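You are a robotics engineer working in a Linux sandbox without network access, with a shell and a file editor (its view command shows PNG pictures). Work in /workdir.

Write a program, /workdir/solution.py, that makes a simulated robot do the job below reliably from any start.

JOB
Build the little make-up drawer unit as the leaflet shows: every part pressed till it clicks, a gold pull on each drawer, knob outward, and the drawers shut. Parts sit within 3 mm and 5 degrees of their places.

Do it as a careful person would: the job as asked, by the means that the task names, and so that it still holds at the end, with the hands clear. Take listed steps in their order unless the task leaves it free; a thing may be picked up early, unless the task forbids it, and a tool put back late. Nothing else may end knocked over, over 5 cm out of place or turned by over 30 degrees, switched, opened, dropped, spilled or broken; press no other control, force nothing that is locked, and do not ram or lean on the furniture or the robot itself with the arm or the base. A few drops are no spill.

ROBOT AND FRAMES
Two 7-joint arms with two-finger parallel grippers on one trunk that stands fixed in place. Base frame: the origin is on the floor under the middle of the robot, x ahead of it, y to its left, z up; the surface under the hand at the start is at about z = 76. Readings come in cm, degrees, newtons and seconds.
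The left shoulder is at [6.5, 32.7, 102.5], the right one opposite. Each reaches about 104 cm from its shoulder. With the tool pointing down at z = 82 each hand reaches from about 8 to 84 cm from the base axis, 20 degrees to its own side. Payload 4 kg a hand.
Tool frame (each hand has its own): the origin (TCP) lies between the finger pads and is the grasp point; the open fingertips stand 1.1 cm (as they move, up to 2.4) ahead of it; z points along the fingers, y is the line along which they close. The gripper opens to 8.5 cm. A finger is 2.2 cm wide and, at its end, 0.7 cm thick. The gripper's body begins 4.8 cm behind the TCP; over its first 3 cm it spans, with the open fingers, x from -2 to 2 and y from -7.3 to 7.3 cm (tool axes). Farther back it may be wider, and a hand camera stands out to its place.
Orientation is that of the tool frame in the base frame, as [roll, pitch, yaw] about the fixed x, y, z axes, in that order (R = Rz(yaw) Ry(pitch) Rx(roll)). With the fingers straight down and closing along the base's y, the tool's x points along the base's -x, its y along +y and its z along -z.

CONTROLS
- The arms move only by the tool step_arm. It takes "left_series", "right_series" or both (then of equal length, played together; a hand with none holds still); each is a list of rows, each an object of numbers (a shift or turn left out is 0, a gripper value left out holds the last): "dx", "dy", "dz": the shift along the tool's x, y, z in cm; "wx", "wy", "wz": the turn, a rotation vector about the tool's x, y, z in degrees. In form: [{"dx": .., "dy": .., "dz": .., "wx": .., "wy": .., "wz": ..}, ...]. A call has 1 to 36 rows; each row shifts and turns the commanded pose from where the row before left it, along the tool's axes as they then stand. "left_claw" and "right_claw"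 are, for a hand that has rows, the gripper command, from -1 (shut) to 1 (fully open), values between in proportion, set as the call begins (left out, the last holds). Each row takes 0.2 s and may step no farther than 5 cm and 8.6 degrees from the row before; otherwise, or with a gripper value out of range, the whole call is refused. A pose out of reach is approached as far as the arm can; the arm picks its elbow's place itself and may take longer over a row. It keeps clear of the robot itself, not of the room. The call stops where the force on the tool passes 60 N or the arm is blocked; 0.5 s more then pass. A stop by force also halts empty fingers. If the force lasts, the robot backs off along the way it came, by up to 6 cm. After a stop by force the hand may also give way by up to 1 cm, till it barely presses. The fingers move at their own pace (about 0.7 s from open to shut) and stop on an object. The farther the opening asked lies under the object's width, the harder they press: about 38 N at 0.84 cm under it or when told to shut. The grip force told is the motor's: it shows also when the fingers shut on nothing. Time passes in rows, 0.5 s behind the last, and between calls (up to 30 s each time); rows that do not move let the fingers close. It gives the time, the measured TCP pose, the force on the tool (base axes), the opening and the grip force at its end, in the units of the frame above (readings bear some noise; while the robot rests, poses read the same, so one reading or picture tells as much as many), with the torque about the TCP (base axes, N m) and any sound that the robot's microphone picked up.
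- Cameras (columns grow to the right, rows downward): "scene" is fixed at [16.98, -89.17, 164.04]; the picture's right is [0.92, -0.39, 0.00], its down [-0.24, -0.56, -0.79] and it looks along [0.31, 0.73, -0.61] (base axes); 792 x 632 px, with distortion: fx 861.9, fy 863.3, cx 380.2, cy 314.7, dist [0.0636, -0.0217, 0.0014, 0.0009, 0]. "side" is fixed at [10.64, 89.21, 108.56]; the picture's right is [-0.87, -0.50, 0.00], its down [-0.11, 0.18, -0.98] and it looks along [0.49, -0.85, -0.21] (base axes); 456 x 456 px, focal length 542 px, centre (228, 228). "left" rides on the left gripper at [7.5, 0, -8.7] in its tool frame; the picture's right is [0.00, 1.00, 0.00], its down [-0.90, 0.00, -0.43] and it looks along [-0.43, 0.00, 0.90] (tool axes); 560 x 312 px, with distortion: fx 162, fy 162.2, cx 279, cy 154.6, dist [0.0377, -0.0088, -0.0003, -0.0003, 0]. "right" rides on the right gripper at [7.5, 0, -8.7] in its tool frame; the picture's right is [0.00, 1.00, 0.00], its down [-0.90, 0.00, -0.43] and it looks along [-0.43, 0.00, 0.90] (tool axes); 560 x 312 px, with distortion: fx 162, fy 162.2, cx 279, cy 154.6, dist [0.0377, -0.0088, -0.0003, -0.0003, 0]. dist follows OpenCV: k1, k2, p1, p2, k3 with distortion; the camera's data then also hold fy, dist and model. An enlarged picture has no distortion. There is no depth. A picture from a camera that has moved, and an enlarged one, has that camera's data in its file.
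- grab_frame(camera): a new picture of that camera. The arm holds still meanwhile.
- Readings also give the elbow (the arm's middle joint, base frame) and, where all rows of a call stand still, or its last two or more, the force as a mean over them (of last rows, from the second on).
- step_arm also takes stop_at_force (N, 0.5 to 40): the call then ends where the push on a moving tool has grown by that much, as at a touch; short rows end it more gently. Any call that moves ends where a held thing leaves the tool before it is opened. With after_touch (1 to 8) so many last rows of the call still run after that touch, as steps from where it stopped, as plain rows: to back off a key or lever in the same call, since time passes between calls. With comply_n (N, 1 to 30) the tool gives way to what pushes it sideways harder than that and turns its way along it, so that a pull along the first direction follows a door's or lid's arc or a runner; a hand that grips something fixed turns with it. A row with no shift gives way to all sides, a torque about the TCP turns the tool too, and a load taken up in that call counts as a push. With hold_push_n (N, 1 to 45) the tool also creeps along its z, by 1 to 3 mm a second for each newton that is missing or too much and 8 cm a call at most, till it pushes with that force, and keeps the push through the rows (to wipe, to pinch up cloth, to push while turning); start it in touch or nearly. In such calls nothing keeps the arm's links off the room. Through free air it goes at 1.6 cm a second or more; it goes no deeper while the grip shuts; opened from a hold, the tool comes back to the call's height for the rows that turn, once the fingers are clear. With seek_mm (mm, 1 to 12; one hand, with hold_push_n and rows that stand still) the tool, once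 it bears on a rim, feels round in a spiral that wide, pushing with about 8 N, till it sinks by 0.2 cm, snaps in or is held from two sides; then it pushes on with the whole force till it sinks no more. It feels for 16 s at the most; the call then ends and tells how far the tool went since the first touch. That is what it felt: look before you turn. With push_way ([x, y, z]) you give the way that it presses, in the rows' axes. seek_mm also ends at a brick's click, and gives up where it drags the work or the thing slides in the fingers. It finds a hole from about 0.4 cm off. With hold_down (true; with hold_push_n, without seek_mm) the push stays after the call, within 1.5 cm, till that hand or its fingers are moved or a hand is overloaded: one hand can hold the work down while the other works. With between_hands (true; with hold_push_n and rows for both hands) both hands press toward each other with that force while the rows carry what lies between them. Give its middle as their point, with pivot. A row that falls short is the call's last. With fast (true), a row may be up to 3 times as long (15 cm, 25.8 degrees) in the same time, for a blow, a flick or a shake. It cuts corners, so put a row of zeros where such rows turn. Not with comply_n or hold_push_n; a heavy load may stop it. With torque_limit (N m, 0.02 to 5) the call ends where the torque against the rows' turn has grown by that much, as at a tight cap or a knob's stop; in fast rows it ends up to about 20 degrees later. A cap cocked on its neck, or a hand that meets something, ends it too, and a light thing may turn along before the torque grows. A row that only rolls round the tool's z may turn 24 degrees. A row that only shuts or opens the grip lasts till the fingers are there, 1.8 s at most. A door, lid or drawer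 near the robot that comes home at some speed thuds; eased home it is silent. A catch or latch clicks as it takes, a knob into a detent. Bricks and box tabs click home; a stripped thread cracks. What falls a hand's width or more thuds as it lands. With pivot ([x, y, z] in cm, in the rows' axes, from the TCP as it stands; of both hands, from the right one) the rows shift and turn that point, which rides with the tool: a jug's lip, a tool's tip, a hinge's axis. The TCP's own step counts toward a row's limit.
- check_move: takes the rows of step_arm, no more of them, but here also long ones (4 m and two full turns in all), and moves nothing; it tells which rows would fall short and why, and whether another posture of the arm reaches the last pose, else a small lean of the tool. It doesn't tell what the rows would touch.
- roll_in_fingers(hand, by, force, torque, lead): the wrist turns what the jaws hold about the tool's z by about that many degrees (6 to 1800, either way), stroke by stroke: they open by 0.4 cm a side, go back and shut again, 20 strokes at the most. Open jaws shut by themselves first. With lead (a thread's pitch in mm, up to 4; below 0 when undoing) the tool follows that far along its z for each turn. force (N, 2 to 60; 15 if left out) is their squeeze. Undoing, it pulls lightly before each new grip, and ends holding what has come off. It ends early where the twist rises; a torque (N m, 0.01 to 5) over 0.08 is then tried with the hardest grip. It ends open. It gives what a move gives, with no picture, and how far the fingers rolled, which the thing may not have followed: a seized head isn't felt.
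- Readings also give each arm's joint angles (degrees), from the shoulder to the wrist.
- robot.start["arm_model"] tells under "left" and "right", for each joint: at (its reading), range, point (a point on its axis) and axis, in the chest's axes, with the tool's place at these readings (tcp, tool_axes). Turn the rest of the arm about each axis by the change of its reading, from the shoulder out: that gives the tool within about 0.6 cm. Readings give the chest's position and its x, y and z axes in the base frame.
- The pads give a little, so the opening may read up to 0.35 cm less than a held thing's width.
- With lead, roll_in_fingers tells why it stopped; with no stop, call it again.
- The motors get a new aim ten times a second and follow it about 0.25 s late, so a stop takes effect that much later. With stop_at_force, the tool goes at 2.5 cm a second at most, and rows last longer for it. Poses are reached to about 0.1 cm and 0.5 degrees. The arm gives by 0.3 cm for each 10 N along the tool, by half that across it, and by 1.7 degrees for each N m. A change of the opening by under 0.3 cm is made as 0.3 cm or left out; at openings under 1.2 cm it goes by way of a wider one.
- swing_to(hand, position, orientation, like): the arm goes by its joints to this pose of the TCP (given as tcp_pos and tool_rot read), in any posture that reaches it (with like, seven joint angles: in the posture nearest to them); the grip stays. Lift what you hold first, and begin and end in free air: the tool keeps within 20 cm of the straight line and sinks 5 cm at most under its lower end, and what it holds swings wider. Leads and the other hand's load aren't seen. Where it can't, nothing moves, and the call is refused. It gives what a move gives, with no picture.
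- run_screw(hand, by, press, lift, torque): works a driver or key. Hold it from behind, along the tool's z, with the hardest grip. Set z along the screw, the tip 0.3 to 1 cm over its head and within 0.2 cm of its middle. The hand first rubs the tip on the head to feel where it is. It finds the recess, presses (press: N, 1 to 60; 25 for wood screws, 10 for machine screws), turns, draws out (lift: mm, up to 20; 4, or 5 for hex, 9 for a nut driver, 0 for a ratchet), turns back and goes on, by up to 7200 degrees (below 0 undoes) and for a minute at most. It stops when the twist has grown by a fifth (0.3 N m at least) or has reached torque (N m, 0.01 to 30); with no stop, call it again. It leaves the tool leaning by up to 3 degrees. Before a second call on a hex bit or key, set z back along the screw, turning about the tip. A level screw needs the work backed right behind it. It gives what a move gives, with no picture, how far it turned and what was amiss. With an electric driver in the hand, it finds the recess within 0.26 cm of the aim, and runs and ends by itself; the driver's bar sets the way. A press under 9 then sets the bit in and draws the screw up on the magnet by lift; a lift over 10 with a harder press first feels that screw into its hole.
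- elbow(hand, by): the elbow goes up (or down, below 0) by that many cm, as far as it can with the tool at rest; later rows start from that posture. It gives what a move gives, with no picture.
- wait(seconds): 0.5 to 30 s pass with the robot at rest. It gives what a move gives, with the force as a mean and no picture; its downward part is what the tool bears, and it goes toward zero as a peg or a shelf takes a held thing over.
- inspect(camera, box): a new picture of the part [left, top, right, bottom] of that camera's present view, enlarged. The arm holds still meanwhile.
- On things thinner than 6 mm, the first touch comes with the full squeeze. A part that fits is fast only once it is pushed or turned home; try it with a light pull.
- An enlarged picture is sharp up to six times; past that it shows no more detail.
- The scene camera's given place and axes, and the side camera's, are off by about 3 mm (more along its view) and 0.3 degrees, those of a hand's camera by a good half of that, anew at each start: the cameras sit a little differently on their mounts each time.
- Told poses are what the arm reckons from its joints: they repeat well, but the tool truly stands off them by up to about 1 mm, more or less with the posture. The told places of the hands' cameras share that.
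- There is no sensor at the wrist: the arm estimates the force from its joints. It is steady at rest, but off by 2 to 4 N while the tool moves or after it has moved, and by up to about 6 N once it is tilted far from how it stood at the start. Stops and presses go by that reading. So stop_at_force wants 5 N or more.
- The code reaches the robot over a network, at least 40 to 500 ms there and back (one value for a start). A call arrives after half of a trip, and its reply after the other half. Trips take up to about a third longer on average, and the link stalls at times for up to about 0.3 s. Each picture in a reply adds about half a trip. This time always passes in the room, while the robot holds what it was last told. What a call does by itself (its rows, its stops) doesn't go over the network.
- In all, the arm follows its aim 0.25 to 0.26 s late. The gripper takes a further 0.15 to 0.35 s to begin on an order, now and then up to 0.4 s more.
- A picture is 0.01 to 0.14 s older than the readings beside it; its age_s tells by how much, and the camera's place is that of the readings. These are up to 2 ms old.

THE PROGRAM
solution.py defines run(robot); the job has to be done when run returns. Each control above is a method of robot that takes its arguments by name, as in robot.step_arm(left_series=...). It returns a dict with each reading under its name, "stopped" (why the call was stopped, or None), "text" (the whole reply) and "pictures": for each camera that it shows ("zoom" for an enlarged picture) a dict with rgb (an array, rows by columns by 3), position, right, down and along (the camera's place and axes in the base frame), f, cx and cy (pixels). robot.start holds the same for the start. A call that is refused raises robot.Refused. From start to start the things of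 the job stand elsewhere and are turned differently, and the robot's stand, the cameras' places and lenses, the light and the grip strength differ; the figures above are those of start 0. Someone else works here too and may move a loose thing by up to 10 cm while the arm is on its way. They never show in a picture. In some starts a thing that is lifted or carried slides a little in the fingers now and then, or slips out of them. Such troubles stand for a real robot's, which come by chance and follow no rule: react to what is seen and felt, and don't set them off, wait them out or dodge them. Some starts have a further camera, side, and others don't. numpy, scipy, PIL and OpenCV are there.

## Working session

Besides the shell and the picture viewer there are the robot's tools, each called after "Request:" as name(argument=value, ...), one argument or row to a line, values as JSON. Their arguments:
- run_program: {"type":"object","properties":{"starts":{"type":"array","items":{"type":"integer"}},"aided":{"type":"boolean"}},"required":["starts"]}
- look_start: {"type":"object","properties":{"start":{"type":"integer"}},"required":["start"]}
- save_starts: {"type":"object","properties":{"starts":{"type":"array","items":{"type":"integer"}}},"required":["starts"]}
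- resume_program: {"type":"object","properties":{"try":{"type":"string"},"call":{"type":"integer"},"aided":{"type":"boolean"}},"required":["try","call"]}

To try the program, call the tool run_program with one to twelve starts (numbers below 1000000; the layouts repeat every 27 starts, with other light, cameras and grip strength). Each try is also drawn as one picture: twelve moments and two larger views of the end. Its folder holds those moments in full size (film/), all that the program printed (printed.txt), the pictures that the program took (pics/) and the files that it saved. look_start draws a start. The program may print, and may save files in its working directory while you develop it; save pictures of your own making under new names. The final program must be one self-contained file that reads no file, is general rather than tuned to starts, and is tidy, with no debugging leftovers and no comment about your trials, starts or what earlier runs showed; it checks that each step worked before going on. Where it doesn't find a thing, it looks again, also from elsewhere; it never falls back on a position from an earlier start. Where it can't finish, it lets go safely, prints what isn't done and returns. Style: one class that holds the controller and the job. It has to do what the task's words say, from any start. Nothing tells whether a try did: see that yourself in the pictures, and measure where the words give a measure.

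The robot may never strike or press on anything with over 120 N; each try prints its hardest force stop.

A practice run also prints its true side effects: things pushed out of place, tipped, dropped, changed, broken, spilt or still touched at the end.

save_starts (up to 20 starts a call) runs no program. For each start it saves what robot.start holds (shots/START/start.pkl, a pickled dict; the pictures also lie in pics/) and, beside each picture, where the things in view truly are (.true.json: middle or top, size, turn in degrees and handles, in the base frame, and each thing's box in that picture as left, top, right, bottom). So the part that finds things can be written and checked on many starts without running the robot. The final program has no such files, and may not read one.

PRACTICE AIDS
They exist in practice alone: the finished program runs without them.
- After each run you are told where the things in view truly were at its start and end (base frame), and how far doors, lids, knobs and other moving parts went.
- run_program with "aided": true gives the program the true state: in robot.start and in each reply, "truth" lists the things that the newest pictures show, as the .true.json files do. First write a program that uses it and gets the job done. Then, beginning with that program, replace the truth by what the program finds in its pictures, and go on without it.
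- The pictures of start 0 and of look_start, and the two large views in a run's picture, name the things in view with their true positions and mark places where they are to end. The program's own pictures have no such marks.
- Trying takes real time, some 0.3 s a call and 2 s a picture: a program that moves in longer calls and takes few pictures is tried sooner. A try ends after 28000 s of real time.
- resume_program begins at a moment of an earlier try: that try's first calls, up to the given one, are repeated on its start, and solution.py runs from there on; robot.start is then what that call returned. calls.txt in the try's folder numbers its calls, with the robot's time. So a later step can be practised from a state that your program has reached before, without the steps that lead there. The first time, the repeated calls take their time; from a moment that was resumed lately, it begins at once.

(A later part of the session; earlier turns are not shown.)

```bash
cd /workdir && cat src/c_find.py
```

```text
# ---------------------------------------------------------------- finding parts from above

CELL = 0.2
PLAN = np.dstack(np.meshgrid(np.arange(36, 90, CELL), np.arange(-62, 62, CELL), indexing='ij'))
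RIM_HEIGHTS = {'plinth': 1.6, 'tray': 3.2, 'drawer': 3.0}


def laid_flat(view, z):
    """A view's tones as they lie on the level plane at z, and which cells of that plane the view takes in."""
    pixels = project(view, np.dstack([PLAN, np.full(PLAN.shape[:2], z)])).astype(np.float32)
    return (cv2.remap(view.tones, pixels, None, cv2.INTER_LINEAR, borderMode=cv2.BORDER_REPLICATE),
            ((pixels > 3) & (pixels < view.size - 4)).all(-1))


def overhead(views, z, feature):
    """The mean of a feature of the tones on the plane at z; the view from most nearly above counts most."""
    total = weight = 0
    for view in views:
        tones, inside = laid_flat(view, z)
        share = inside / np.sum((PLAN - view.eye[:2]) ** 2 + 15 ** 2, -1) ** 2
        total, weight = total + share * feature(tones), weight + share
    return total / np.maximum(weight, 1e-20)


def woodenness(tones):
    redness, yellowness = tones[..., 1], tones[..., 2]
    return (yellowness > 0.22) & (redness > 0.05) & (redness < 1.1 * yellowness)


def goldenness(tones):
    return tones[..., 2] - 0.5 * np.abs(tones[..., 1] - 0.2)


def edge_field(tones):
    """Edges as complex numbers: their length (0 to 1) tells the contrast, their angle twice the normal's."""
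    slopes = cv2.Sobel(tones, cv2.CV_32F, 0, 1, scale=1 / 8) + 1j * cv2.Sobel(tones, cv2.CV_32F, 1, 0, scale=1 / 8)
    field = np.sum(slopes ** 2, -1)
    return field / (np.abs(field) + 0.025 ** 2)


def peaks(scores, apart, count):
    """The cells of the highest local maxima."""
    cells = np.argwhere(scores == ndimage.maximum_filter(scores, int(2 * apart / CELL)))
    return [tuple(cell) for cell in cells[np.argsort(-scores[tuple(cells.T)])[:count]]]


def find_board(views, z):
    """The pose of the board's outline that takes in the most wood."""
    wood, best = overhead(views, z, woodenness).astype(np.float32), (-1, None)
    for yaw in range(-10, 11):
        kernel = np.zeros((241, 451), np.float32)
        corners = carry(turn(z=yaw), SHAPES['board'].corners)[:, 1::-1] / CELL + (225, 120)
        cv2.fillConvexPoly(kernel, cv2.convexHull(np.rint(corners).astype(np.int32)), 1)
        scores = cv2.filter2D(wood, -1, kernel, borderType=cv2.BORDER_CONSTANT)
        best = max(best, (scores.max(), shift(*PLAN[peaks(scores, 5, 1)[0]], z) @ turn(z=yaw)), key=first_of)
    return best[1]


def find_rims(views, kind, z):
    """Poses, up to half a turn, at which the rim of a kind of part lies best on edges in the views."""
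    shape = SHAPES[kind]
    on_rim = np.abs(shape.points[:, 2] - RIM_HEIGHTS[kind]) + np.abs(shape.tangents[:, 2]) < 0.01
    field = ndimage.gaussian_filter(overhead(views, z + RIM_HEIGHTS[kind], edge_field), 0.15 / CELL).astype(np.complex64)
    yaws, scores = np.arange(-90, 90, 3), []
    for yaw in yaws:
        cells = np.rint(carry(turn(z=yaw), shape.points[on_rim])[:, :2] / CELL).astype(int) + 50
        along = carry(turn(z=yaw), shape.tangents[on_rim])
        kernel = np.zeros((101, 101), np.complex64)
        np.add.at(kernel, tuple(cells.T), -(along[:, 0] + 1j * along[:, 1]) ** 2)
        scores.append(sum(cv2.filter2D(part(field), -1, part(kernel)) for part in (np.real, np.imag)))
    best = np.argmax(scores, 0)
    return [shift(*PLAN[cell], z) @ turn(z=yaws[best[cell]]) for cell in peaks(np.max(scores, 0), 3, 14)]


def find_gold(views, z):
    """The places of the most golden spots. A pull may glare in one view, so the best view counts most."""
    maps = [ndimage.gaussian_filter(goldenness(tones) * inside, 0.6 / CELL)
            for tones, inside in (laid_flat(view, z + 0.8) for view in views)]
    scores = np.max(maps, 0) + ndimage.gaussian_filter(overhead(views, z + 0.8, goldenness), 0.6 / CELL) / 2
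    return [shift(*PLAN[cell], z + 0.8) for cell in peaks(scores, 1.6, 14)]


def notch_contrast(views, pose):
    """How much the middle of a drawer's front wall stands out from the wall on either side of it."""
    across, total = np.linspace(-2, 2, 41), 0.0
    flanks = np.abs(across) > 0.95
    for view, z in itertools.product(views, (3.0, 2.6, 2.2, 1.8)):
        pixels = project(view, carry(pose, [(-4.55, y, z) for y in across])).astype(np.float32)
        tones = cv2.remap(view.tones, pixels[None], None, cv2.INTER_LINEAR, borderMode=cv2.BORDER_REPLICATE)[0]
        slope, mean = np.polyfit(across[flanks], tones[flanks], 1)
        unevenness = np.linalg.norm(tones - mean - np.outer(across, slope), axis=1)
        middle, beside = unevenness[np.abs(across) < 0.7].mean(), unevenness[flanks].mean()
        total += max(0, middle - 2 * beside) / (middle + 0.03)
    return total / len(views)


def way_out(spot, board):
    """The way from the board's inner part to a spot, in the board's frame."""
    place, inner = carry(inverse(board), place_of(spot))[:2], SHAPES['board'].bounds[:2, 1] - 1.5
    return np.append(place - np.clip(place, -inner, inner), 0)


def resting_poses(spot, board):
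    """The ways in which a pull may lie at a spot: on any face, on the board, on the table or tipped between them."""
    (x, y, _), outward = carry(inverse(board), place_of(spot)), way_out(spot, board)
    out = np.linalg.norm(outward)
    grounds = ([shift(x, y)] * int(out < 2.2) + [shift(x, y, -0.9)] * int(out > 2.0)
               + [shift(x, y, -0.25) @ turn(*30 * np.cross((0, 0, 1), unit(outward)))] * int(0.8 < out < 3.2))
    faces = [(0.8, np.eye(4), 360), (1.2, turn(x=90), 360), (1.075, turn(y=90), 180), (1.075, turn(y=-90), 180)]
    return [shift(z=height) @ board @ ground @ turn(z=yaw) @ face
            for ground in grounds for height, face, circle in faces for yaw in range(0, circle, 20)]


# ---------------------------------------------------------------- finding fallen parts

# Redness and yellowness, less those of the board's wood.
PAINTS = {'wood': (0, 0), 'grey': (-0.18, -0.27), 'cream': (-0.11, -0.17), 'pink': (0.12, -0.2), 'purple': (0.05, -0.44)}
PAINTED = {'side': 'purple', 'divider': 'purple', 'drawer': 'pink', 'tray': 'cream', 'back': 'cream', 'plinth': 'cream'}


def paint_rays(view, paint, poses):
    """Rays through a view: their eyes, ways, and depths to the known things; and their votes, which are
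    1 where they show the paint and no known thing accounts for it, and -1 where they show another."""
    pixels = np.dstack(np.meshgrid(*(np.arange(1, size, 3) for size in view.size))).reshape(-1, 2)
    ways = unit(np.column_stack([(pixels - view.centre) / view.f, np.ones(len(pixels))]) @ view.axes)
    table = np.array([depths(view.eye, ways, shape_of(name).boxes, pose) for name, pose in poses.items()])
    kinds = np.array([kind_of(name) for name in poses])[table.argmin(0)]
    tints = view.tones[pixels[:, 1], pixels[:, 0], 1:]
    tints = tints - np.median(tints[kinds == 'board'], 0)
    shown = np.linalg.norm(tints[:, None] - list(PAINTS.values()), axis=-1).argmin(1) == list(PAINTS).index(paint)
    accounted = np.isin(kinds, [kind for kind in PAINTED if PAINTED[kind] == paint] + ['leaflet'] * (paint != 'cream'))
    keep = np.isfinite(table.min(0))
    for blocker in view.blockers:
        keep &= np.isinf(depths(view.eye, ways, *blocker))
    return [a[keep] for a in (view.eye + 0 * ways, ways, table.min(0), np.where(shown, ~accounted, -1))]


def find_painted(views, kind, poses, last_seen):
    """The most upright pose in which a part's bounds cover the largest stray patch of its paint near a place."""
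    bounds, draw = SHAPES[kind].bounds, np.random.default_rng(0)
    eyes, ways, limits, votes = map(np.concatenate, zip(*(paint_rays(view, PAINTED[kind], poses) for view in views)))
    spots = eyes + ways * (limits[:, None] - 1.5)
    patches = spots[(votes > 0) & (np.linalg.norm((spots - last_seen)[:, :2], axis=1) < 24)]
    if len(patches) < 50:
        return None
    sample, radius = draw.choice(patches, 500), np.linalg.norm(np.ptp(bounds, axis=1)) / 2
    middle = sample[(np.linalg.norm(sample[:, None] - sample, axis=-1) < radius / 2).sum(1).argmax()]
    near = draw.permutation(np.flatnonzero((np.linalg.norm(spots - middle, axis=1) < radius + 6) & (votes != 0)))
    places = middle + draw.uniform((-3, -3, -2), (3, 3, 4), (1200, 3))
    turns = Rotation.random(1200, random_state=0)
    for step in np.geomspace(1.5, 0.08, 16):
        some, axes = near[:int(250 / step ** 0.8) + 400], turns.as_matrix()
        starts = eyes[some] @ axes - places[:, None] @ axes + bounds.mean(1)
        scores = (entries(starts, ways[some] @ axes, bounds[None]) < limits[some]) @ votes[some]
        parents = np.argsort(-scores)[np.arange(300) % int(3 + 30 * step)]
        change = draw.normal(0, step, (300, 6)) * (np.arange(300) > 30 * step + 3)[:, None]
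        places, turns = places[parents] + change[:, :3], Rotation.from_rotvec(0.2 * change[:, 3:]) * turns[parents]
    size, alike = np.ptp(bounds, axis=1), Rotation.create_group('O')
    alike = alike[np.abs(np.abs(alike.apply(size)) - size).max(1) < 0.3]
    pose = min((turn(*rotvec) for rotvec in (turns[0] * alike).as_rotvec(degrees=True)), key=tilt_of)
    return shift(*places[0]) @ pose @ shift(*-bounds.mean(1))
```

```bash
cd /workdir && sed -n 1,420p src/d_ctrl.py
```

```text
# ---------------------------------------------------------------- the job

SIDE_SEATS = [shift(-0.6, 5.75, 0.6), shift(-0.6, -5.75, 0.6)]
BACK_SEAT = shift(4.55, 0, 0.6)
DRAWER_SEATS = [shift(-0.4, 0, z) for z in (1.6, 5.1, 8.6)]
PULL_SEAT = shift(-5.175, 0, 2.2)
TRAY_SEAT = shift(0, 0, 11.9)
DIVIDER_SEAT = shift(0, 0, 1.3)

# How deep a part goes into its seat, the corner that goes in first, and the way that it is then drawn along.
JOINTS = {'side': Record(force=42, depth=1.0, corner=np.array([-4.5, 0, 0]), way=np.array([-1, 0, 0])),
          'back': Record(force=42, depth=1.0, corner=np.array([0, 6.0, 0]), way=np.array([0, 1, 0])),
          'tray': Record(force=6, depth=0.9, corner=np.array([-5.1, 0, 0]), way=np.array([1, 0, 0])),
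          'divider': Record(force=35, depth=1.9, corner=np.array([5.15, 0, 0]), way=np.array([1, 0, 0])),
          'pull': Record(force=17, depth=1.6, way=np.zeros(3))}
SYMMETRIES = {'side': [HALF_TURN], 'back': [HALF_TURN], 'divider': [HALF_TURN]}

# How far a carried part keeps from other things, and the lanes along the board in which it may go round them.
MARGINS = {'pull': 1.0, 'drawer': 1.5, 'tray': 3.0, 'side': 2.2, 'back': 2.2, 'divider': 2.2}
LANES = (0.5, -3.0, -7.0, -8.5)

# The back panel is brought in sideways behind the side panels, leaning forward so as to stay within reach.
BEHIND = shift(0.9, 0, 12.2) @ turn(y=-10) @ shift(z=-8.2)

# The spaces that a drawer needs in front of the plinth, the back panel behind it, and a hand before a drawer's knob.
APRON = shift(-12.5)
APRON_SPACE = np.reshape([-21.5, -5.7, -6.5, 6.5, -1, 12], (1, 3, 2))
BACK_SPACE = np.reshape([4.6, 7.6, -21, 6.5, 2, 18], (1, 3, 2))
KNOB_SPACE = np.reshape([-9.8, -4.7, -3.4, 3.4, 0.5, 12], (1, 3, 2))

# The kit's board: how high it lies, and where its racks and the leaflet stand on it.
BOARD_HEIGHT = 76.9
RACKED = {'side 1': shift(6.2, -30.4), 'side 2': shift(6.2, -35.9), 'back': shift(7.8, -19.5),
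          'divider': shift(-6.2, -33.5)}
FIXTURES = {'board': np.eye(4), 'table': shift(z=-0.9), 'leaflet': shift(13.15, 0, -0.9) @ turn(y=28)}

DRAWERS = ['drawer 1', 'drawer 2', 'drawer 3']
PARTS = ['plinth', *RACKED, *DRAWERS, 'tray', 'pull 1', 'pull 2', 'pull 3']
MOVABLE = ('drawer', 'tray', 'pull')
SCATTERED = ('plinth', *MOVABLE)
KINDS = (*SCATTERED, 'side', 'back', 'divider')

# How a pull can be set down, the most useful way first.
PULL_STANCES = [np.eye(4), *(shift(z=0.275) @ turn(y=angle) for angle in (90, -90)),
                *(shift(z=0.4) @ turn(x=angle) for angle in (90, -90)), OVER]

STIFFNESS = 14.0
LOOKING = turn(y=-15) @ HALF_TURN @ DOWN
MEETING = shift(48, 0, 106)
READY_JOINTS = [-5, 15, -25, 95, 5, 70, -30]


class DrawerUnitBuilder:
    """Moves the two arms, keeps track of where the parts are, and builds the unit.

    One hand works at a time while the other waits beside the unit and lends its camera. A RuntimeError is a setback:
    the parts are looked for anew and the step is tried again.
    """

    def __init__(self, robot):
        self.robot = robot
        self.setbacks = RuntimeError, KeyError, robot.Refused
        self.readings = dict(robot.start)
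        self.lenses = {hand: robot.start['pictures'][hand] for hand in SIDES}
        self.aims = {hand: self.tool(hand) for hand in SIDES}
        self.parks = {hand: shift(38, 44 * side, 110) @ HALF_TURN @ DOWN for hand, side in SIDES.items()}
        self.mounts = {hand: np.zeros(3) for hand in SIDES}
        self.poses = {}
        self.former = {}
        self.fitted = {}
        self.awkward = []
        self.hand = self.load = self.grip = self.subject = self.origin = self.chosen = None
        self.width = 0.0
        self.clicked = False

    # ------------------------------------------------------------ what is where

    def family(self, name):
        """A part and all that is fitted to it."""
        return [name] + [m for child, (base, _) in self.fitted.items() if base == name for m in self.family(child)]

    def root(self, name):
        return self.root(self.fitted[name][0]) if name in self.fitted else name

    def loose(self, *kinds):
        return [name for name in self.poses if kind_of(name) in kinds and name not in self.fitted]

    def put(self, name, pose):
        self.poses[name] = pose
        for child, (base, seat) in self.fitted.items():
            if base == name:
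                self.put(child, pose @ seat)

    def attach(self, name, base, seat):
        self.fitted[name] = base, seat
        self.put(base, self.poses[base])

    def forget(self, name):
        for member in self.family(name):
            self.poses.pop(member, None)

    def doubt(self, name):
        """Has a part looked for anew."""
        self.former[name] = self.poses[name]
        self.forget(name)

    def bodies(self, name, pose):
        """The boxes and poses of a part's family, were the part at pose."""
        change = pose @ inverse(self.poses[name])
        return [(shape_of(member).boxes, change @ self.poses[member]) for member in self.family(name)]

    def things(self, without=()):
        return [(shape_of(name).boxes, pose) for name, pose in self.poses.items() if name not in without]

    def outline(self, name):
        return np.vstack([carry(self.poses[member], shape_of(member).corners) for member in self.family(name)])

    # ------------------------------------------------------------ moving

    def call(self, control, **arguments):
        reply = getattr(self.robot, control)(**arguments)
        self.readings.update(reply)
        self.clicked |= any(line.startswith('heard') and 'snap' in line for line in reply['text'].splitlines())
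        if self.load:
            self.put(self.load, self.tool() @ self.grip)
        return reply

    def tool(self, hand=None):
        hand = hand or self.hand
        pose = shift(*self.readings[hand + '_tcp_pos'])
        pose[:3, :3] = Rotation.from_euler('xyz', self.readings[hand + '_tool_rot'], degrees=True).as_matrix()
        return pose

    def force(self):
        return np.array(self.readings[self.hand + '_ft_force'])

    def opening(self, hand=None):
        return self.readings[(hand or self.hand) + '_width']

    def path(self, goals, pace=4.0):
        """Poses in short steps through the goals, turning the way round that the wrist allows."""
        poses = [self.aims[self.hand]]
        twist = -SIDES[self.hand] * self.readings[self.hand + '_joint angles'][6]
        for goal in goals:
            start = poses[-1]
            (lean0, heading0), (lean1, heading1) = lean_and_heading(start), lean_and_heading(goal)
            swing, new_twist = wrap(heading1 - heading0), posture(self.hand, goal)[2]
            distance, angle = gap_between(start, goal)
            if angle > 20 or distance > 20:
                swing += 360 * np.round((new_twist - twist - swing) / 360)
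                twist = new_twist
            count = max(1, distance / pace, (abs(swing) + np.linalg.norm(lean1 - lean0)) / min(8.4, 4 * pace))
            for t in np.linspace(0, 1, int(np.ceil(count)) + 1)[1:]:
                poses.append(within_reach(self.hand, shift(*(place_of(start) * (1 - t) + place_of(goal) * t))
                                          @ turn(*(lean0 * (1 - t) + lean1 * t)) @ turn(z=heading0 + swing * t) @ DOWN))
        return poses

    def move(self, *goals, pace=4.0, opening=None, rest=1, **options):
        """Moves the hand through the goals and lets it settle for rest rows. Tells why it stopped short, if it did."""
        hand = self.hand
        poses = self.path(goals, pace)
        poses += poses[-1:] * rest
        if opening is not None:
            options[hand + '_claw'] = float(np.clip(2 * opening / FULL_OPENING - 1, -1, 1))
        for first in range(0, len(poses) - 1, 36):
            part = poses[first:first + 37]
            steps = [inverse(a) @ b for a, b in zip(part, part[1:])]
            rows = [dict(zip(('dx', 'dy', 'dz', 'wx', 'wy', 'wz'), map(float, [*place_of(s), *rotvec_of(s)])))
                    for s in steps]
            reply = self.call('step_arm', **{hand + '_series': rows}, **options)
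            short = reply['stopped'] or ('out of reach' in reply['text'] and 'out of reach')
            self.aims[hand] = self.tool() if short else part[-1]
            if self.load and (self.opening() < 0.5 * self.width or 'left the tool' in (short or '')):
                self.subject, self.load = self.load, None
                raise RuntimeError(f'the {kind_of(self.subject)} slipped out of the fingers')
            if short:
                return short
        return None

    def go(self, *goals, **options):
        """A move that has to arrive."""
        short = self.move(*goals, **{'rest': 2, **options})
        if short:
            self.balk(f'was stopped on its way ({short})')

    def balk(self, trouble):
        """Gives up a move, and marks the grasp that led to it as one to be avoided."""
        self.awkward += [(self.hand, self.chosen)] * (self.chosen is not None)
        raise RuntimeError(f'the {self.hand} hand {trouble}')

    def nudge(self, way, **options):
        return self.move(shift(*way) @ self.aims[self.hand], **{'pace': 0.4, **options})

    def resync(self):
        """In free air: takes up any large gap between the pose thought to be commanded and the measured one."""
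        distance, angle = gap_between(self.aims[self.hand], self.tool())
        if distance > 0.2 or angle > 1:
            goal, self.aims[self.hand] = self.aims[self.hand], self.tool()
            self.move(goal, pace=1.5, rest=2)

    def creep(self, poses):
        """Brings the held part to each pose in turn, making up for what the joints' friction left of the step before."""
        lead, twist = np.zeros(3), np.zeros(3)
        for pose in poses:
            goal = pose @ inverse(self.grip)
            self.move(shift(*place_of(goal) + lead) @ turn(*twist) @ shift(*-place_of(goal)) @ goal, pace=0.5)
            lead += 0.8 * (place_of(goal) - place_of(self.tool()))
            twist += 0.7 * rotvec_of(goal @ inverse(self.tool()))
            self.note('creep', inverse(self.tool() @ self.grip) @ pose)

    def follow(self, start, *poses, pace=0.2):
        """Moves the held part on from start, where creeping has left it, with the same allowance for friction."""
        hold = inverse(start) @ self.aims[self.hand]
        self.move(*(pose @ hold for pose in poses), pace=pace)
        self.note('follow', inverse(poses[-1]) @ self.poses[self.load], self.force())

    def travel(self, goal, opening=None):
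        """Goes up, across and down to a pose, no higher than it takes to clear everything."""
        start, load, other = self.aims[self.hand], self.load, OTHER_HAND[self.hand]
        boxes = hand_boxes(max(self.opening(), opening or 0))
        things = self.things(without=self.family(load) if load else ())
        things.append((hand_boxes(self.opening(other)), self.tool(other)))

        def is_clear(tool):
            return ((not load or room(self.bodies(load, tool @ self.grip), things) > MARGINS[kind_of(load)])
                    and room([(boxes, tool)], things) > (1.0 if load else 1.5) and posture(self.hand, tool)[0] > 28)

        def in_lane(tool, lane):
            board = self.poses['board']
            return shift(*(lane - (inverse(board) @ tool @ self.grip)[0, 3]) * board[:3, 0]) @ tool

        for height in np.arange(min(start[2, 3], goal[2, 3]), 125, 1.0):
            first, last = (shift(z=max(0, height - end[2, 3])) @ end for end in (start, goal))
            if not (is_clear(first) and is_clear(last)):
                continue
            rise = len(self.path([first], 2.0))
            for way in [[], *([in_lane(first, lane), in_lane(last, lane)] for lane in LANES if load)]:
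                poses = self.path([first, *way, last], 2.0)[rise:]
                if all(map(is_clear, poses[3::4] + poses)):
                    return self.go(first, *way, last, goal, pace=2.0 if load else 4.0, opening=opening)
        self.balk('finds no free way')

    def park(self):
        self.travel(self.parks[self.hand], 0)
        if abs(self.readings[self.hand + '_joint angles'][0]) > 65:
            self.unwind()

    def unwind(self):
        """Swings the arm to its parking pose, in the posture that leaves its joints the most play."""
        park = self.parks[self.hand]
        angles = Rotation.from_matrix(park[:3, :3]).as_euler('xyz', degrees=True)
        self.call('swing_to', hand=self.hand, position=place_of(park).tolist(), orientation=angles.tolist(),
                  like=READY_JOINTS)
        self.aims[self.hand] = park

    def use(self, hand):
        if self.hand not in (None, hand):
            self.park()
        self.hand = hand

    # ------------------------------------------------------------ looking

    def look(self, points, margin=1.0, hand=None):
        """An enlarged picture from a hand's camera that shows the points with a margin round them."""
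        hand = hand or self.hand
        tool, lens = self.tool(hand), self.lenses[hand]
        local = (carry(inverse(tool), points) - CAMERA_MOUNT) @ CAMERA_AXES.T
        depth = np.maximum(local[:, 2:], 1.0)
        flat = np.vstack([(local[:, :2] - margin) / depth, (local[:, :2] + margin) / depth]).clip(-2, 2)
        size = np.array(lens['rgb'].shape[1::-1], float)
        pixels = np.clip(lens['f'] * flat + (lens['cx'], lens['cy']), 0, size)
        half = size / 2 * np.clip(np.max(np.ptp(pixels, axis=0) / size), 1 / 6, 1)
        middle = np.clip((pixels.min(0) + pixels.max(0)) / 2, half, size - half)
        reply = self.call('inspect', camera=hand, box=[float(v) for v in (*(middle - half), *(middle + half))])
        picture = reply['pictures']['zoom']
        view = view_of(picture, tool[:3, :3] @ self.mounts[hand])
        mount = np.eye(4)
        mount[:3, :3] = view.axes.T @ CAMERA_AXES
        view.tool = shift(*picture['position']) @ mount @ shift(*-CAMERA_MOUNT)
        other = OTHER_HAND[hand]
        view.blockers = [(hand_boxes(self.opening(hand) + 0.1)[:7] + (-0.05, 0.05), view.tool),
                         (hand_boxes(self.opening(other)) + (-0.1, 0.1), self.tool(other))]
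        return view

    def look_at(self, name, margin=1.0, hand=None):
        return self.look(self.outline(name), margin, hand)

    def calibrate(self, station):
        """Finds how the camera sits on its mount, from where it sees the open fingers before changing backgrounds."""
        outline, views = pad_outline(), []
        for heading in (30, -25, 12):
            self.go(station @ turn(z=heading), opening=FULL_OPENING)
            view = self.look(carry(self.tool(), outline.points), 0.6)
            view.blockers = []
            views.append(moved(view, inverse(view.tool)))
        pose, share = fit(views, outline, np.eye(4), (0.2, 0.2, 0.2, 0, 0, 0))
        self.note('cal', self.hand, -place_of(pose), share)
        if share > 0.7:
            self.mounts[self.hand] = -place_of(pose)

    def model(self, name):
        """The shape of a part with all that is fitted to it, and the things that may hide it."""
        members, frame = self.family(name), inverse(self.poses[name])
        return (joined([shape_of(m) for m in members], [frame @ self.poses[m] for m in members]),
                self.things(without=(*members, *FIXTURES)))

    def measure(self, name, views, spread, pivot=None, tries=2000):
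        """Fits a part to the views, starting from where it is thought to be."""
        (shape, others), pose = self.model(name), self.poses[name]
        found, share = fit(views, shape, pose, spread, pivot, others, tries)
        frame = pose if pivot is None else pivot
        if tries >= 2000: self.note('measure', name, len(views), inverse(frame) @ found @ inverse(pose) @ frame, share)
        return found, share

    def accept(self, name, pose, share):
        """Takes over a part's measured pose if the pictures bear it out."""
        if share < 0.42:
            self.subject = name
            raise RuntimeError(f'the {kind_of(name)} is not where it was')
        self.put(name, pose)
        if name == self.load:
            self.grip = inverse(self.tool()) @ pose

    def correct(self, name, views, spread):
        self.accept(name, *self.measure(name, views, spread, shift(*place_of(self.poses[name]))))

    def measure_load(self, views, doubt):
        """Measures the held part, which may have slid or swivelled between the pads."""
        name, pads = self.load, self.tool() @ shift(z=1.4)
        pose, share = self.measure(name, views, (0.2 * doubt, 0.04, 0.2 * doubt, 0.5, 1.2 * doubt, 0.4), pads)
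        for angle in range(-36, 37, 9) if share < 0.55 else ():
            self.put(name, pads @ turn(y=angle) @ inverse(pads) @ self.tool() @ self.grip)
            other_pose, other_share = self.measure(name, views, (0.7, 0.04, 0.7, 0.5, 3, 0.4), pads, 1500)
            if other_share > max(share + 0.03, 0.5):
                pose, share = other_pose, other_share
        self.put(name, self.tool() @ self.grip)
        return pose, share

    def sight(self, base, doubt=1.0, covered=False):
        """Measures the held part and its base with both hands' cameras; a covered base keeps its last measure."""
        name, watcher = self.load, OTHER_HAND[self.hand]
        margin = 0.6 + doubt / 2
        views = [self.look_at(name, margin)]
        if not covered:
            self.correct(base, [self.look_at(base, margin), *views], (0.2 * doubt, 0.2 * doubt, 0.08, 0.3, 0.3, doubt))
        seen, share = self.measure(base, [self.look_at(base, margin, watcher)], (0.25, 0.25, 0.25, 0.25, 0.25, 0.25))
        if share > 0.5:
            views.append(moved(self.look_at(name, margin, watcher), self.poses[base] @ inverse(seen)))
        self.accept(name, *self.measure_load(views, doubt))

    # ------------------------------------------------------------ finding the parts

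    def ready_arms(self):
        for self.hand in SIDES:
            self.unwind()
        for hand, side in SIDES.items():
            self.use(hand)
            self.calibrate(shift(50, 24 * side, 108) @ LOOKING)

    def overview(self, middle, depth, variant):
        """Pictures from above of the strip that runs left and right of middle; each variant from other places."""
        views = []
        for hand in sorted(SIDES, key=lambda h: h != self.hand):
            self.use(hand)
            for y in SIDES[hand] * np.array([10, 31]) + (0, 7, -7)[variant]:
                self.travel(middle @ shift(-9 - 2 * variant, y, 31) @ LOOKING)
                views.append(self.look(carry(middle, [(-depth / 2, y, 0), (depth / 2, y, 0)]), 0))
        return views

    def find_fixtures(self, variant):
        """Finds the board, and with it the racks, the panels in them and the leaflet."""
        views = self.overview(shift(60, 0, BOARD_HEIGHT), 48, variant)
        board, share = fit(views, SHAPES['board'], find_board(views, BOARD_HEIGHT), (0.4, 0.4, 0.1, 0, 0, 0.5))
        self.note('board', board, share)
        if share < 0.3:
            return
        self.poses.update({name: board @ place for name, place in {**FIXTURES, **RACKED}.items()})
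        self.poses.update({'rack ' + name: self.poses[name] @ turn(z=90 * (name == 'back')) for name in RACKED})
        self.parks = {hand: board @ shift(-24, 38 * side, 29) @ turn(x=-20 * side) @ turn(z=70 * side - 180) @ DOWN
                      for hand, side in SIDES.items()}

    def close_views(self, spot, radius, variant):
        """Two pictures of a spot from nearby."""
        x, y, z = spot
        self.use('left' if y > self.poses['board'][1, 3] - 8 else 'right')
        views = []
        for ahead, aside in np.outer((-1, 1), ((3, 6), (-3, 6), (5, 2))[variant]):
            self.travel(shift(np.clip(x, 45, 75) - 9 + ahead, y + aside, max(BOARD_HEIGHT + 22, z + 16)) @ LOOKING)
            views.append(self.look([spot], radius))
        return views

    def is_vacant(self, kind, pose):
        """Whether the known parts leave room for a part at pose. Only a pull may lie inside another part."""
        things = [(shape_of(n).boxes if kind == 'pull' else shape_of(n).bounds[None], p) for n, p in self.poses.items()
                  if n not in FIXTURES and (kind == 'pull' or kind_of(n) != 'pull')]
        return room([(SHAPES[kind].bounds[None], pose)], things) > -0.9

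    def is_covered(self, name, pose):
        """Whether a loose part lies over a part at pose."""
        above = [(shape_of(n).boxes, self.poses[n]) for n in self.loose(*PAINTED) if n != 'plinth'
                 and middle_of(n, self.poses[n])[2] > pose[2, 3] + 0.5]
        return room([(shape_of(name).bounds[None], shift(z=1.5) @ pose)], above) < -0.2

    def best_fit(self, names, views, starts, spread):
        """Which of the named parts explains the most edges in the views, and in which pose: merit, share, name, pose."""
        def trial(name, start, tries):
            self.put(name, start)
            shape, others = self.model(name)
            self.forget(name)
            pose, share = fit(views, shape, start, spread, shift(*middle_of(name, start)), others, tries)
            return (share - 0.45) * sum(len(seen_edges(v, shape, pose, others)[0]) for v in views), share, name, pose

        unlike = {len(self.family(name)): name for name in names}.values()
        rough = sorted((trial(name, start, 500) for name in unlike for start in starts), key=first_of)
        return max((trial(name, pose, 1500) for *_, name, pose in rough[-6:]), key=first_of)

    def examine(self, names, spot, variant):
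        """Looks closely whether one of the named parts lies at a spot, and how. If so, its pose is kept."""
        kind, board = kind_of(names[0]), self.poses['board']
```

```bash
cd /workdir && sed -n 420,740p src/d_ctrl.py
```

```text
        kind, board = kind_of(names[0]), self.poses['board']
        views = self.close_views(middle_of(kind, spot), 3.2 if kind == 'pull' else 8.5, variant)

        def search(pose):
            if kind == 'pull':
                return self.best_fit(names, views, resting_poses(pose, board), (0.3, 0.3, 0.2, 4, 4, 6))
            starts = [pose @ turn(z=yaw) for yaw in range(0, 360, 90)] if kind in SCATTERED else [
                shift(z=z) @ pose for z in (0, -0.5, 0.5)]
            return self.best_fit(names, views, starts, (0.3, 0.3, 0.25, 4, 4, 2))

        _, share, name, pose = found = search(spot)
        if share < 0.8:
            _, share, name, pose = max(found, search(pose), key=first_of)
        self.note('examined', name, spot, pose, share)
        if share < 0.53 or kind == 'pull' and not self.is_vacant(kind, pose):
            return
        if kind == 'pull':
            pose = self.likelier_way_up(names, pose)
        elif kind == 'drawer' and len(self.family(name)) == 1:
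            front, back = (notch_contrast(views, p) for p in (pose, pose @ HALF_TURN))
            self.note('notch', front, back)
            if abs(front - back) < (0.8, 0.5, 0)[variant]:
                return
            pose = pose if front > back else pose @ HALF_TURN
        self.put(name, pose)

    def likelier_way_up(self, names, pose):
        """A pull looks the same upside down. Its top is taken to be where it was, or else up or off the board."""
        top = 0.3 * (unit(way_out(pose, self.poses['board'])) + (0, 0, 1))
        known = [name for name in names if name in self.former]
        if known:
            top += self.former.pop(min(known, key=lambda n: gap_between(self.former[n], pose)[0]))[:3, 2]
        return pose if pose[:3, 2] @ top > 0 else pose @ OVER

    def missing(self, *kinds):
        return [name for name in PARTS if kind_of(name) in kinds and name not in {*self.poses, *self.fitted}]

    def check_parts(self, views, spots):
        """Doubts the loose parts that do not lie where they were."""
        for name in self.loose(*KINDS):
            kind, pose = kind_of(name), self.poses[name]
            if kind == 'plinth' and len(self.family(name)) > 1:
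                seen, share = self.measure(name, views, (0.5, 0.5, 0.05, 0.1, 0.1, 2))
                unmoved = share > 0.42
                self.put(name, seen)
            elif name in RACKED:
                seen, share = self.measure(name, views, (0.2, 0.2, 0.1, 2, 2, 1), tries=500)
                unmoved = share > 0.45 and gap_between(seen, pose)[1] < 3
            else:
                unmoved = any(np.linalg.norm((pose - spot)[:2, 3]) < (1.6 if kind == 'pull' else 1) and
                              (kind == 'pull' or abs(wrap(2 * (yaw_of(pose) - yaw_of(spot)))) < 12) for spot in spots[kind])
            if not unmoved:
                self.note('lost', name)
                self.doubt(name)

    def find_parts(self, variant):
        """Checks that the loose parts lie where they were, and looks for those that do not."""
        board = self.poses['board']
        views = self.overview(board, 38, variant)
        spots = {kind: find_gold(views, board[2, 3]) if kind == 'pull' else find_rims(views, kind, board[2, 3])
                 for kind in SCATTERED if self.loose(kind) or self.missing(kind)}
        self.check_parts(views, spots)
        if 'plinth' in self.former:
            spots['plinth'].insert(0, self.former['plinth'])
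        for kind in spots:
            near = (spot for spot in spots[kind] if (np.abs((spot - board)[:2, 3]) < (21, 51)).all())
            free = (spot for spot in near if self.is_vacant(kind, spot))
            for spot in itertools.islice(free, len(self.missing(kind)) + 3):
                if self.missing(kind):
                    self.examine(self.missing(kind), spot, variant)
        for name in self.missing(*PAINTED):
            spot = find_painted(views, kind_of(name), self.poses) if self.missing(kind_of(name)) else None
            if spot is not None:
                self.examine(self.missing(kind_of(name)), spot, variant)
            if name in RACKED and name not in self.poses:
                self.examine([name], board @ RACKED[name], variant)
        for name in self.missing(*KINDS):
            if name in self.former and self.is_covered(name, self.former[name]):
                self.put(name, self.former[name])

    def survey(self):
        for variant in range(3):
            if 'board' not in self.poses:
                self.find_fixtures(variant)
            if 'board' in self.poses:
                self.find_parts(variant)
            if not self.missing(*KINDS):
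                return
        raise RuntimeError(f'a {kind_of(self.missing(*KINDS)[0])} is not to be found')

    # ------------------------------------------------------------ grasping

    def choose_grasp(self, name, targets, grasps=None):
        """The best way to take a part from where it is to one of the targets, or None."""
        pose = self.poses[name]
        ends = list(itertools.product(targets, (np.eye(4), *SYMMETRIES.get(kind_of(name), ()))))
        top = max(p[2, 3] for p in (pose, *targets)) + 4.5

        def effort_at(hand, part, grasp):
            return sum(effort(hand, shift(z=z - part[2, 3]) @ part @ grasp.pose) for z in (part[2, 3], top)) / 2

        options = []
        for grasp, hand in itertools.product(grasps or GRASPS[kind_of(name)], [self.hand] if self.load else SIDES):
            cost = grasp.cost + effort_at(hand, pose, grasp) + 0.5 * (hand != self.hand)
            cost += 4 * sum(h == hand and gap_between(tool, pose @ grasp.pose)[1] < 25 for h, tool in self.awkward)
            for rank, (target, symmetry) in enumerate(ends if cost < np.inf else ()):
                total = cost + effort_at(hand, target @ symmetry, grasp) + 0.02 * rank
                if total < np.inf:
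                    options.append(Record(cost=total, hand=hand, grasp=grasp, target=target, symmetry=symmetry))
        idle = {hand: [(hand_boxes(0) + (-4, 4), self.parks[OTHER_HAND[hand]])] for hand in SIDES}
        everything, others = self.things(), self.things(without=self.family(name))
        best, rooms = None, {}
        for option in sorted(options, key=lambda o: o.cost):
            if best and option.cost > best.cost:
                break
            grasp, key, end = option.grasp, (id(option.grasp), option.hand), option.target @ option.symmetry
            if key not in rooms:
                rooms[key] = [hand_room(pose @ grasp.pose, grasp.width, play, everything + idle[option.hand])
                              for play in (0.9, 0.55)]
            if max(rooms[key]) > 0.05:
                end_room = hand_room(end @ grasp.pose, grasp.width, 0.55,
                                     others + self.bodies(name, end) + idle[option.hand])
                option.play = 0.9 if rooms[key][0] > 0.19 else 0.55
                option.cost += 20 * (max(0, 0.2 - max(rooms[key])) + max(0, 0.2 - end_room)) + 2 * (0.9 - option.play)
                if end_room > 0.05 and (not best or option.cost < best.cost):
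                    best = option
        return best

    def approach(self, name, plan):
        """Brings the hand near to its grasp and measures the part from there. Gives the pose of the grasp."""
        grasp, self.subject, self.width = plan.grasp, name, plan.grasp.width
        self.note('PLAN', name, plan.hand, plan.cost, plan.play, grasp.pose)
        self.use(plan.hand)
        self.chosen = self.poses[name] @ grasp.pose
        self.travel(self.chosen @ shift(z=-4.5), grasp.width and grasp.width + 2 * plan.play)
        self.correct(self.root(name), [self.look_at(self.root(name))], (0.3, 0.3, 0.1, 0.7, 0.7, 2))
        return self.poses[name] @ grasp.pose

    def take(self, name, plan):
        grasp = plan.grasp
        tool = self.approach(name, plan)
        self.go(tool @ shift(z=-3), tool @ shift(z=grasp.sink), pace=1.0, stop_at_force=12)
        slip = inverse(self.tool()) @ tool
        self.move(opening=0, rest=5)
        if not -0.2 < self.opening() - grasp.width < 0.3:
            raise RuntimeError(f'the fingers missed the {kind_of(name)}')
        self.grip = shift(slip[0, 3], 0, slip[2, 3]) @ turn(y=rotvec_of(slip)[1]) @ inverse(plan.symmetry @ grasp.pose)
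        self.origin = self.poses[name] = self.poses[name] @ inverse(plan.symmetry)
        self.load = name

    def pick(self, name, plan):
        self.take(name, plan)
        self.go(shift(z=MARGINS[kind_of(name)] + 0.4) @ self.aims[self.hand], pace=1.0)

    def let_go(self):
        self.load = None
        self.move(opening=self.width + 1.1, rest=4)
        self.move(self.aims[self.hand] @ shift(z=-4.5), pace=1.5, rest=2)
        self.resync()

    def set_down(self, target):
        name = self.load
        self.travel(shift(z=MARGINS[kind_of(name)] + 0.8) @ target @ inverse(self.grip))
        pose, share = self.measure_load([self.look_at(name)], doubt=2)
        if share > 0.5:
            self.accept(name, pose, share)
        goal = target @ inverse(self.grip)
        self.move(shift(z=1.5) @ goal, shift(z=0.4) @ goal, shift(z=-0.15) @ goal, pace=0.5, stop_at_force=10)
        self.let_go()
        self.put(name, target)

    def drag_to_edge(self, name):
        """Drags a thin part that lies flat till one end juts out over the board's front edge, where it can be pinched."""
        board, pose = self.poses['board'], self.poses[name]
        x, y, _ = middle_of(name, inverse(board) @ pose)
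        heading = wrap(2 * np.degrees(np.arctan2(pose[1, 0], pose[0, 0]))) / 2
        target = board @ shift(-11.2, np.clip(y, -25, 25)) @ turn(z=-heading) @ shift(-x, -y) @ inverse(board) @ pose
        plan = self.choose_grasp(name, [target], DIVIDER_DRAGS)
        if plan:
            tool = self.approach(name, plan)
            height = board[2, 3] + fingertip(self.width) - 0.1
            tool = shift(*tool[:2, 3], height) @ turn(z=lean_and_heading(tool)[1]) @ DOWN
            self.go(tool @ shift(z=-3), tool, pace=1.0)
            self.move(opening=self.width - 0.1, rest=5)
            self.go(target @ inverse(pose) @ tool, pace=1.0)
            self.let_go()
            self.put(name, target @ inverse(pose) @ self.poses[name])

    def grip_suits(self, target):
        """Whether the held panel can be pressed in at the target: that takes a grip near its upper edge's middle."""
        x, y, z = carry(inverse(self.grip), (0, 0, 1.4))
        return (np.hypot(x, y) < 3.2 and z > shape_of(self.load).bounds[2, 1] - 3
                and effort(self.hand, target @ inverse(self.grip)) < np.inf)

    def plan_meeting(self, target):
        """Where and how the other hand can take the held panel by its upper edge, best so as to reach the target."""
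        taker, given = OTHER_HAND[self.hand], inverse(self.grip)
        middle = shift(*middle_of(self.load))
        options = []
        for grasp, flip in itertools.product(GRASPS[kind_of(self.load)], (np.eye(4), middle @ OVER @ inverse(middle))):
            taken = flip @ grasp.pose
            gap = hand_room(taken, grasp.width, 0.9, [(hand_boxes(self.width + 1.1), given)])
            up, left = -unit(given[:3, 2] + taken[:3, 2]), SIDES[taker] * unit(given[:3, 2] - taken[:3, 2])
            facing = np.eye(4)
            facing[:3, :3] = np.cross(left, up), left, up
            for yaw, symmetry in itertools.product((0, -25, 25), (np.eye(4), HALF_TURN)) if gap > 0.25 else ():
                meeting = MEETING @ turn(z=yaw) @ facing @ inverse(middle)
                cost = (grasp.cost - min(gap, 1.5) + effort(self.hand, meeting @ given) + effort(taker, meeting @ taken)
                        + min(effort(taker, target @ symmetry @ grasp.pose), 50))
                options.append(Record(cost=cost, hand=taker, grasp=grasp, symmetry=symmetry, play=0.9, flip=flip,
                                      giver=meeting @ given))
        return min((option for option in options if option.cost < np.inf), key=lambda o: o.cost, default=None)

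    def hand_over(self, target):
        """Passes the held panel to the other hand."""
        name, plan = self.load, self.plan_meeting(target)
        if not plan:
            raise RuntimeError(f'the {kind_of(name)} cannot be handed over')
        self.grip = self.grip @ plan.flip
        self.travel(plan.giver)
        self.accept(name, *self.measure_load([self.look_at(name)], doubt=3))
        keeper = self.hand, self.width, self.grip
        self.hand, self.load = plan.hand, None
        try:
            self.travel(self.poses[name] @ plan.grasp.pose @ shift(z=-12))
            self.take(name, plan)
            self.origin = self.poses['board'] @ RACKED[name]
            keeper, (self.hand, self.width, _) = (self.hand, self.width, self.grip), keeper
        finally:
            self.let_go()
            self.park()
            (self.hand, self.width, self.grip), self.load = keeper, name

    # ------------------------------------------------------------ making room

    def is_bench(self, name, place):
        """Whether a drawer at this place can be worked on from its front, well away from the board's edges."""
        local = inverse(self.poses['board']) @ place
        x, y, _ = place_of(local @ PULL_SEAT)
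        others = self.things(without=(*self.family(name), *self.loose('pull'), 'board', 'table'))
        return (tilt_of(local) < 2 and abs(yaw_of(local)) < 100 and x > -6.2 and abs(y) < 36
                and room([(KNOB_SPACE, place)], others) > 0)

    def free_places(self, name, spaces):
        """Level places for a part, one in each zone of the board, the roomiest and nearest first.

        A pull is best kept from the front edge and to the left of the unit, where the drawers are."""
        shape, board, is_pull = shape_of(name), self.poses['board'], kind_of(name) == 'pull'
        things = [(shape_of(n).bounds[None], p) for n, p in self.poses.items()
                  if n not in (*self.family(name), 'board', 'table')] + list(spaces)
        zones = {}
        for x, y, yaw in itertools.product(np.arange(-10.5, 11, 1.5), np.arange(-37.5, 38, 1.5),
                                           [0] if is_pull else [0, 90, -90]):
            place = shift(x, y, -shape.bounds[2, 0]) @ turn(z=yaw)
            if (np.abs(carry(place, 0.85 * shape.corners)) < SHAPES['board'].bounds[:, 1] + (-0.5, -0.5, 99)).all():
                gap = room([(shape.bounds[None], board @ place)], things)
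                if gap > 0.7:
                    cost = gap_between(board @ place, self.poses[name])[0] / 20 + abs(yaw) / 100 - min(gap, 3 + is_pull)
                    cost += is_pull * (0.4 * max(0, -4.5 - x) + 0.15 * max(0, 5 - y))
                    zones.setdefault((x // 6, y // (15 if is_pull else 4.5), yaw), []).append((cost, board @ place))
        return [place for _, place in sorted((min(zone, key=first_of) for zone in zones.values()), key=first_of)]

    def benches(self, name, places):
        return [place for place in places if self.is_bench(name, place)][:12]

    def plan_for(self, name, targets, grasps=None, spaces=()):
        """A way to take a part to one of the targets. If there is none, the part or a neighbour is moved first."""
        near = sorted(set(self.loose(*MOVABLE)) - {name},
                      key=lambda n: room(self.bodies(n, self.poses[n]), self.bodies(name, self.poses[name])))
        movers = iter([name, name, *near[:1], name, *near[1:2], name, name])
        lifts = LIFTS.get(kind_of(name))
        while not (plan := self.choose_grasp(name, targets, grasps)
                   or lifts and self.choose_grasp(name, [self.poses[name]], lifts)):
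            keep_clear = [*spaces, (shape_of(name).bounds[None] + (-3, 3), self.poses[name])]
            keep_clear += [(shape_of(name).bounds[None], target) for target in targets[:1]]
            if not any(n in self.loose(*MOVABLE) and self.put_aside(n, keep_clear) for n in movers):
                raise RuntimeError(f'the {kind_of(name)} cannot be taken')
        return plan

    def put_aside(self, name, spaces):
        """Moves a part to a free place outside the spaces, if it can.

        A pull is righted as far as one grasp allows; its top must not point away from the robot for the next grasp."""
        places = self.free_places(name, spaces)
        choices = [self.benches(name, places)] * (kind_of(name) == 'drawer') + [places[:12]]
        if kind_of(name) == 'pull':
            places = [place @ turn(z=yaw) for place in places[:10] for yaw in range(0, 360, 45)]
            choices = [[place @ stance for place in places if (place @ stance)[0, 2] < 0.1]
                       for stance in PULL_STANCES if -135 < tilt_of(stance) - tilt_of(self.poses[name]) < 45]
        grasps = [Grasp(inverse(self.grip), self.width, 0.0)] if self.load else kind_of(name) == 'pull' and PULL_GRASPS
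        plan = next(filter(None, (self.choose_grasp(name, targets, grasps) for targets in choices)), None)
        if plan:
            if not self.load:
                self.pick(name, plan)
            self.set_down(plan.target)
        return bool(plan)

    def clear(self, spaces, without=()):
        """Takes the loose parts out of the spaces."""
        for _ in range(8):
            inside = [n for n in self.loose(*MOVABLE) if n not in without
                      and room(self.bodies(n, self.poses[n]), spaces) < 0]
            if not inside:
                return
            if not any(self.put_aside(name, spaces) for name in inside):
                name = inside[0]
                plan = self.plan_for(name, self.free_places(name, spaces)[:12], spaces=spaces)
                self.pick(name, plan)
                self.set_down(plan.target)
        raise RuntimeError('there is no room beside the plinth')

    def right_fallen(self):
        """Sets the drawers and the tray that lie aslant or on top of something on free places."""
        for name in sorted(self.loose('drawer', 'tray'), key=lambda n: -self.poses[n][2, 3]):
            if tilt_of(self.poses[name]) > 5 or self.poses[name][2, 3] > BOARD_HEIGHT + 0.6:
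                self.put_aside(name, [(APRON_SPACE, self.poses['plinth'])])

    # ------------------------------------------------------------ fitting

    def height_over(self, pose):
        """How far the hand stands above where it would be with the held part at pose."""
```

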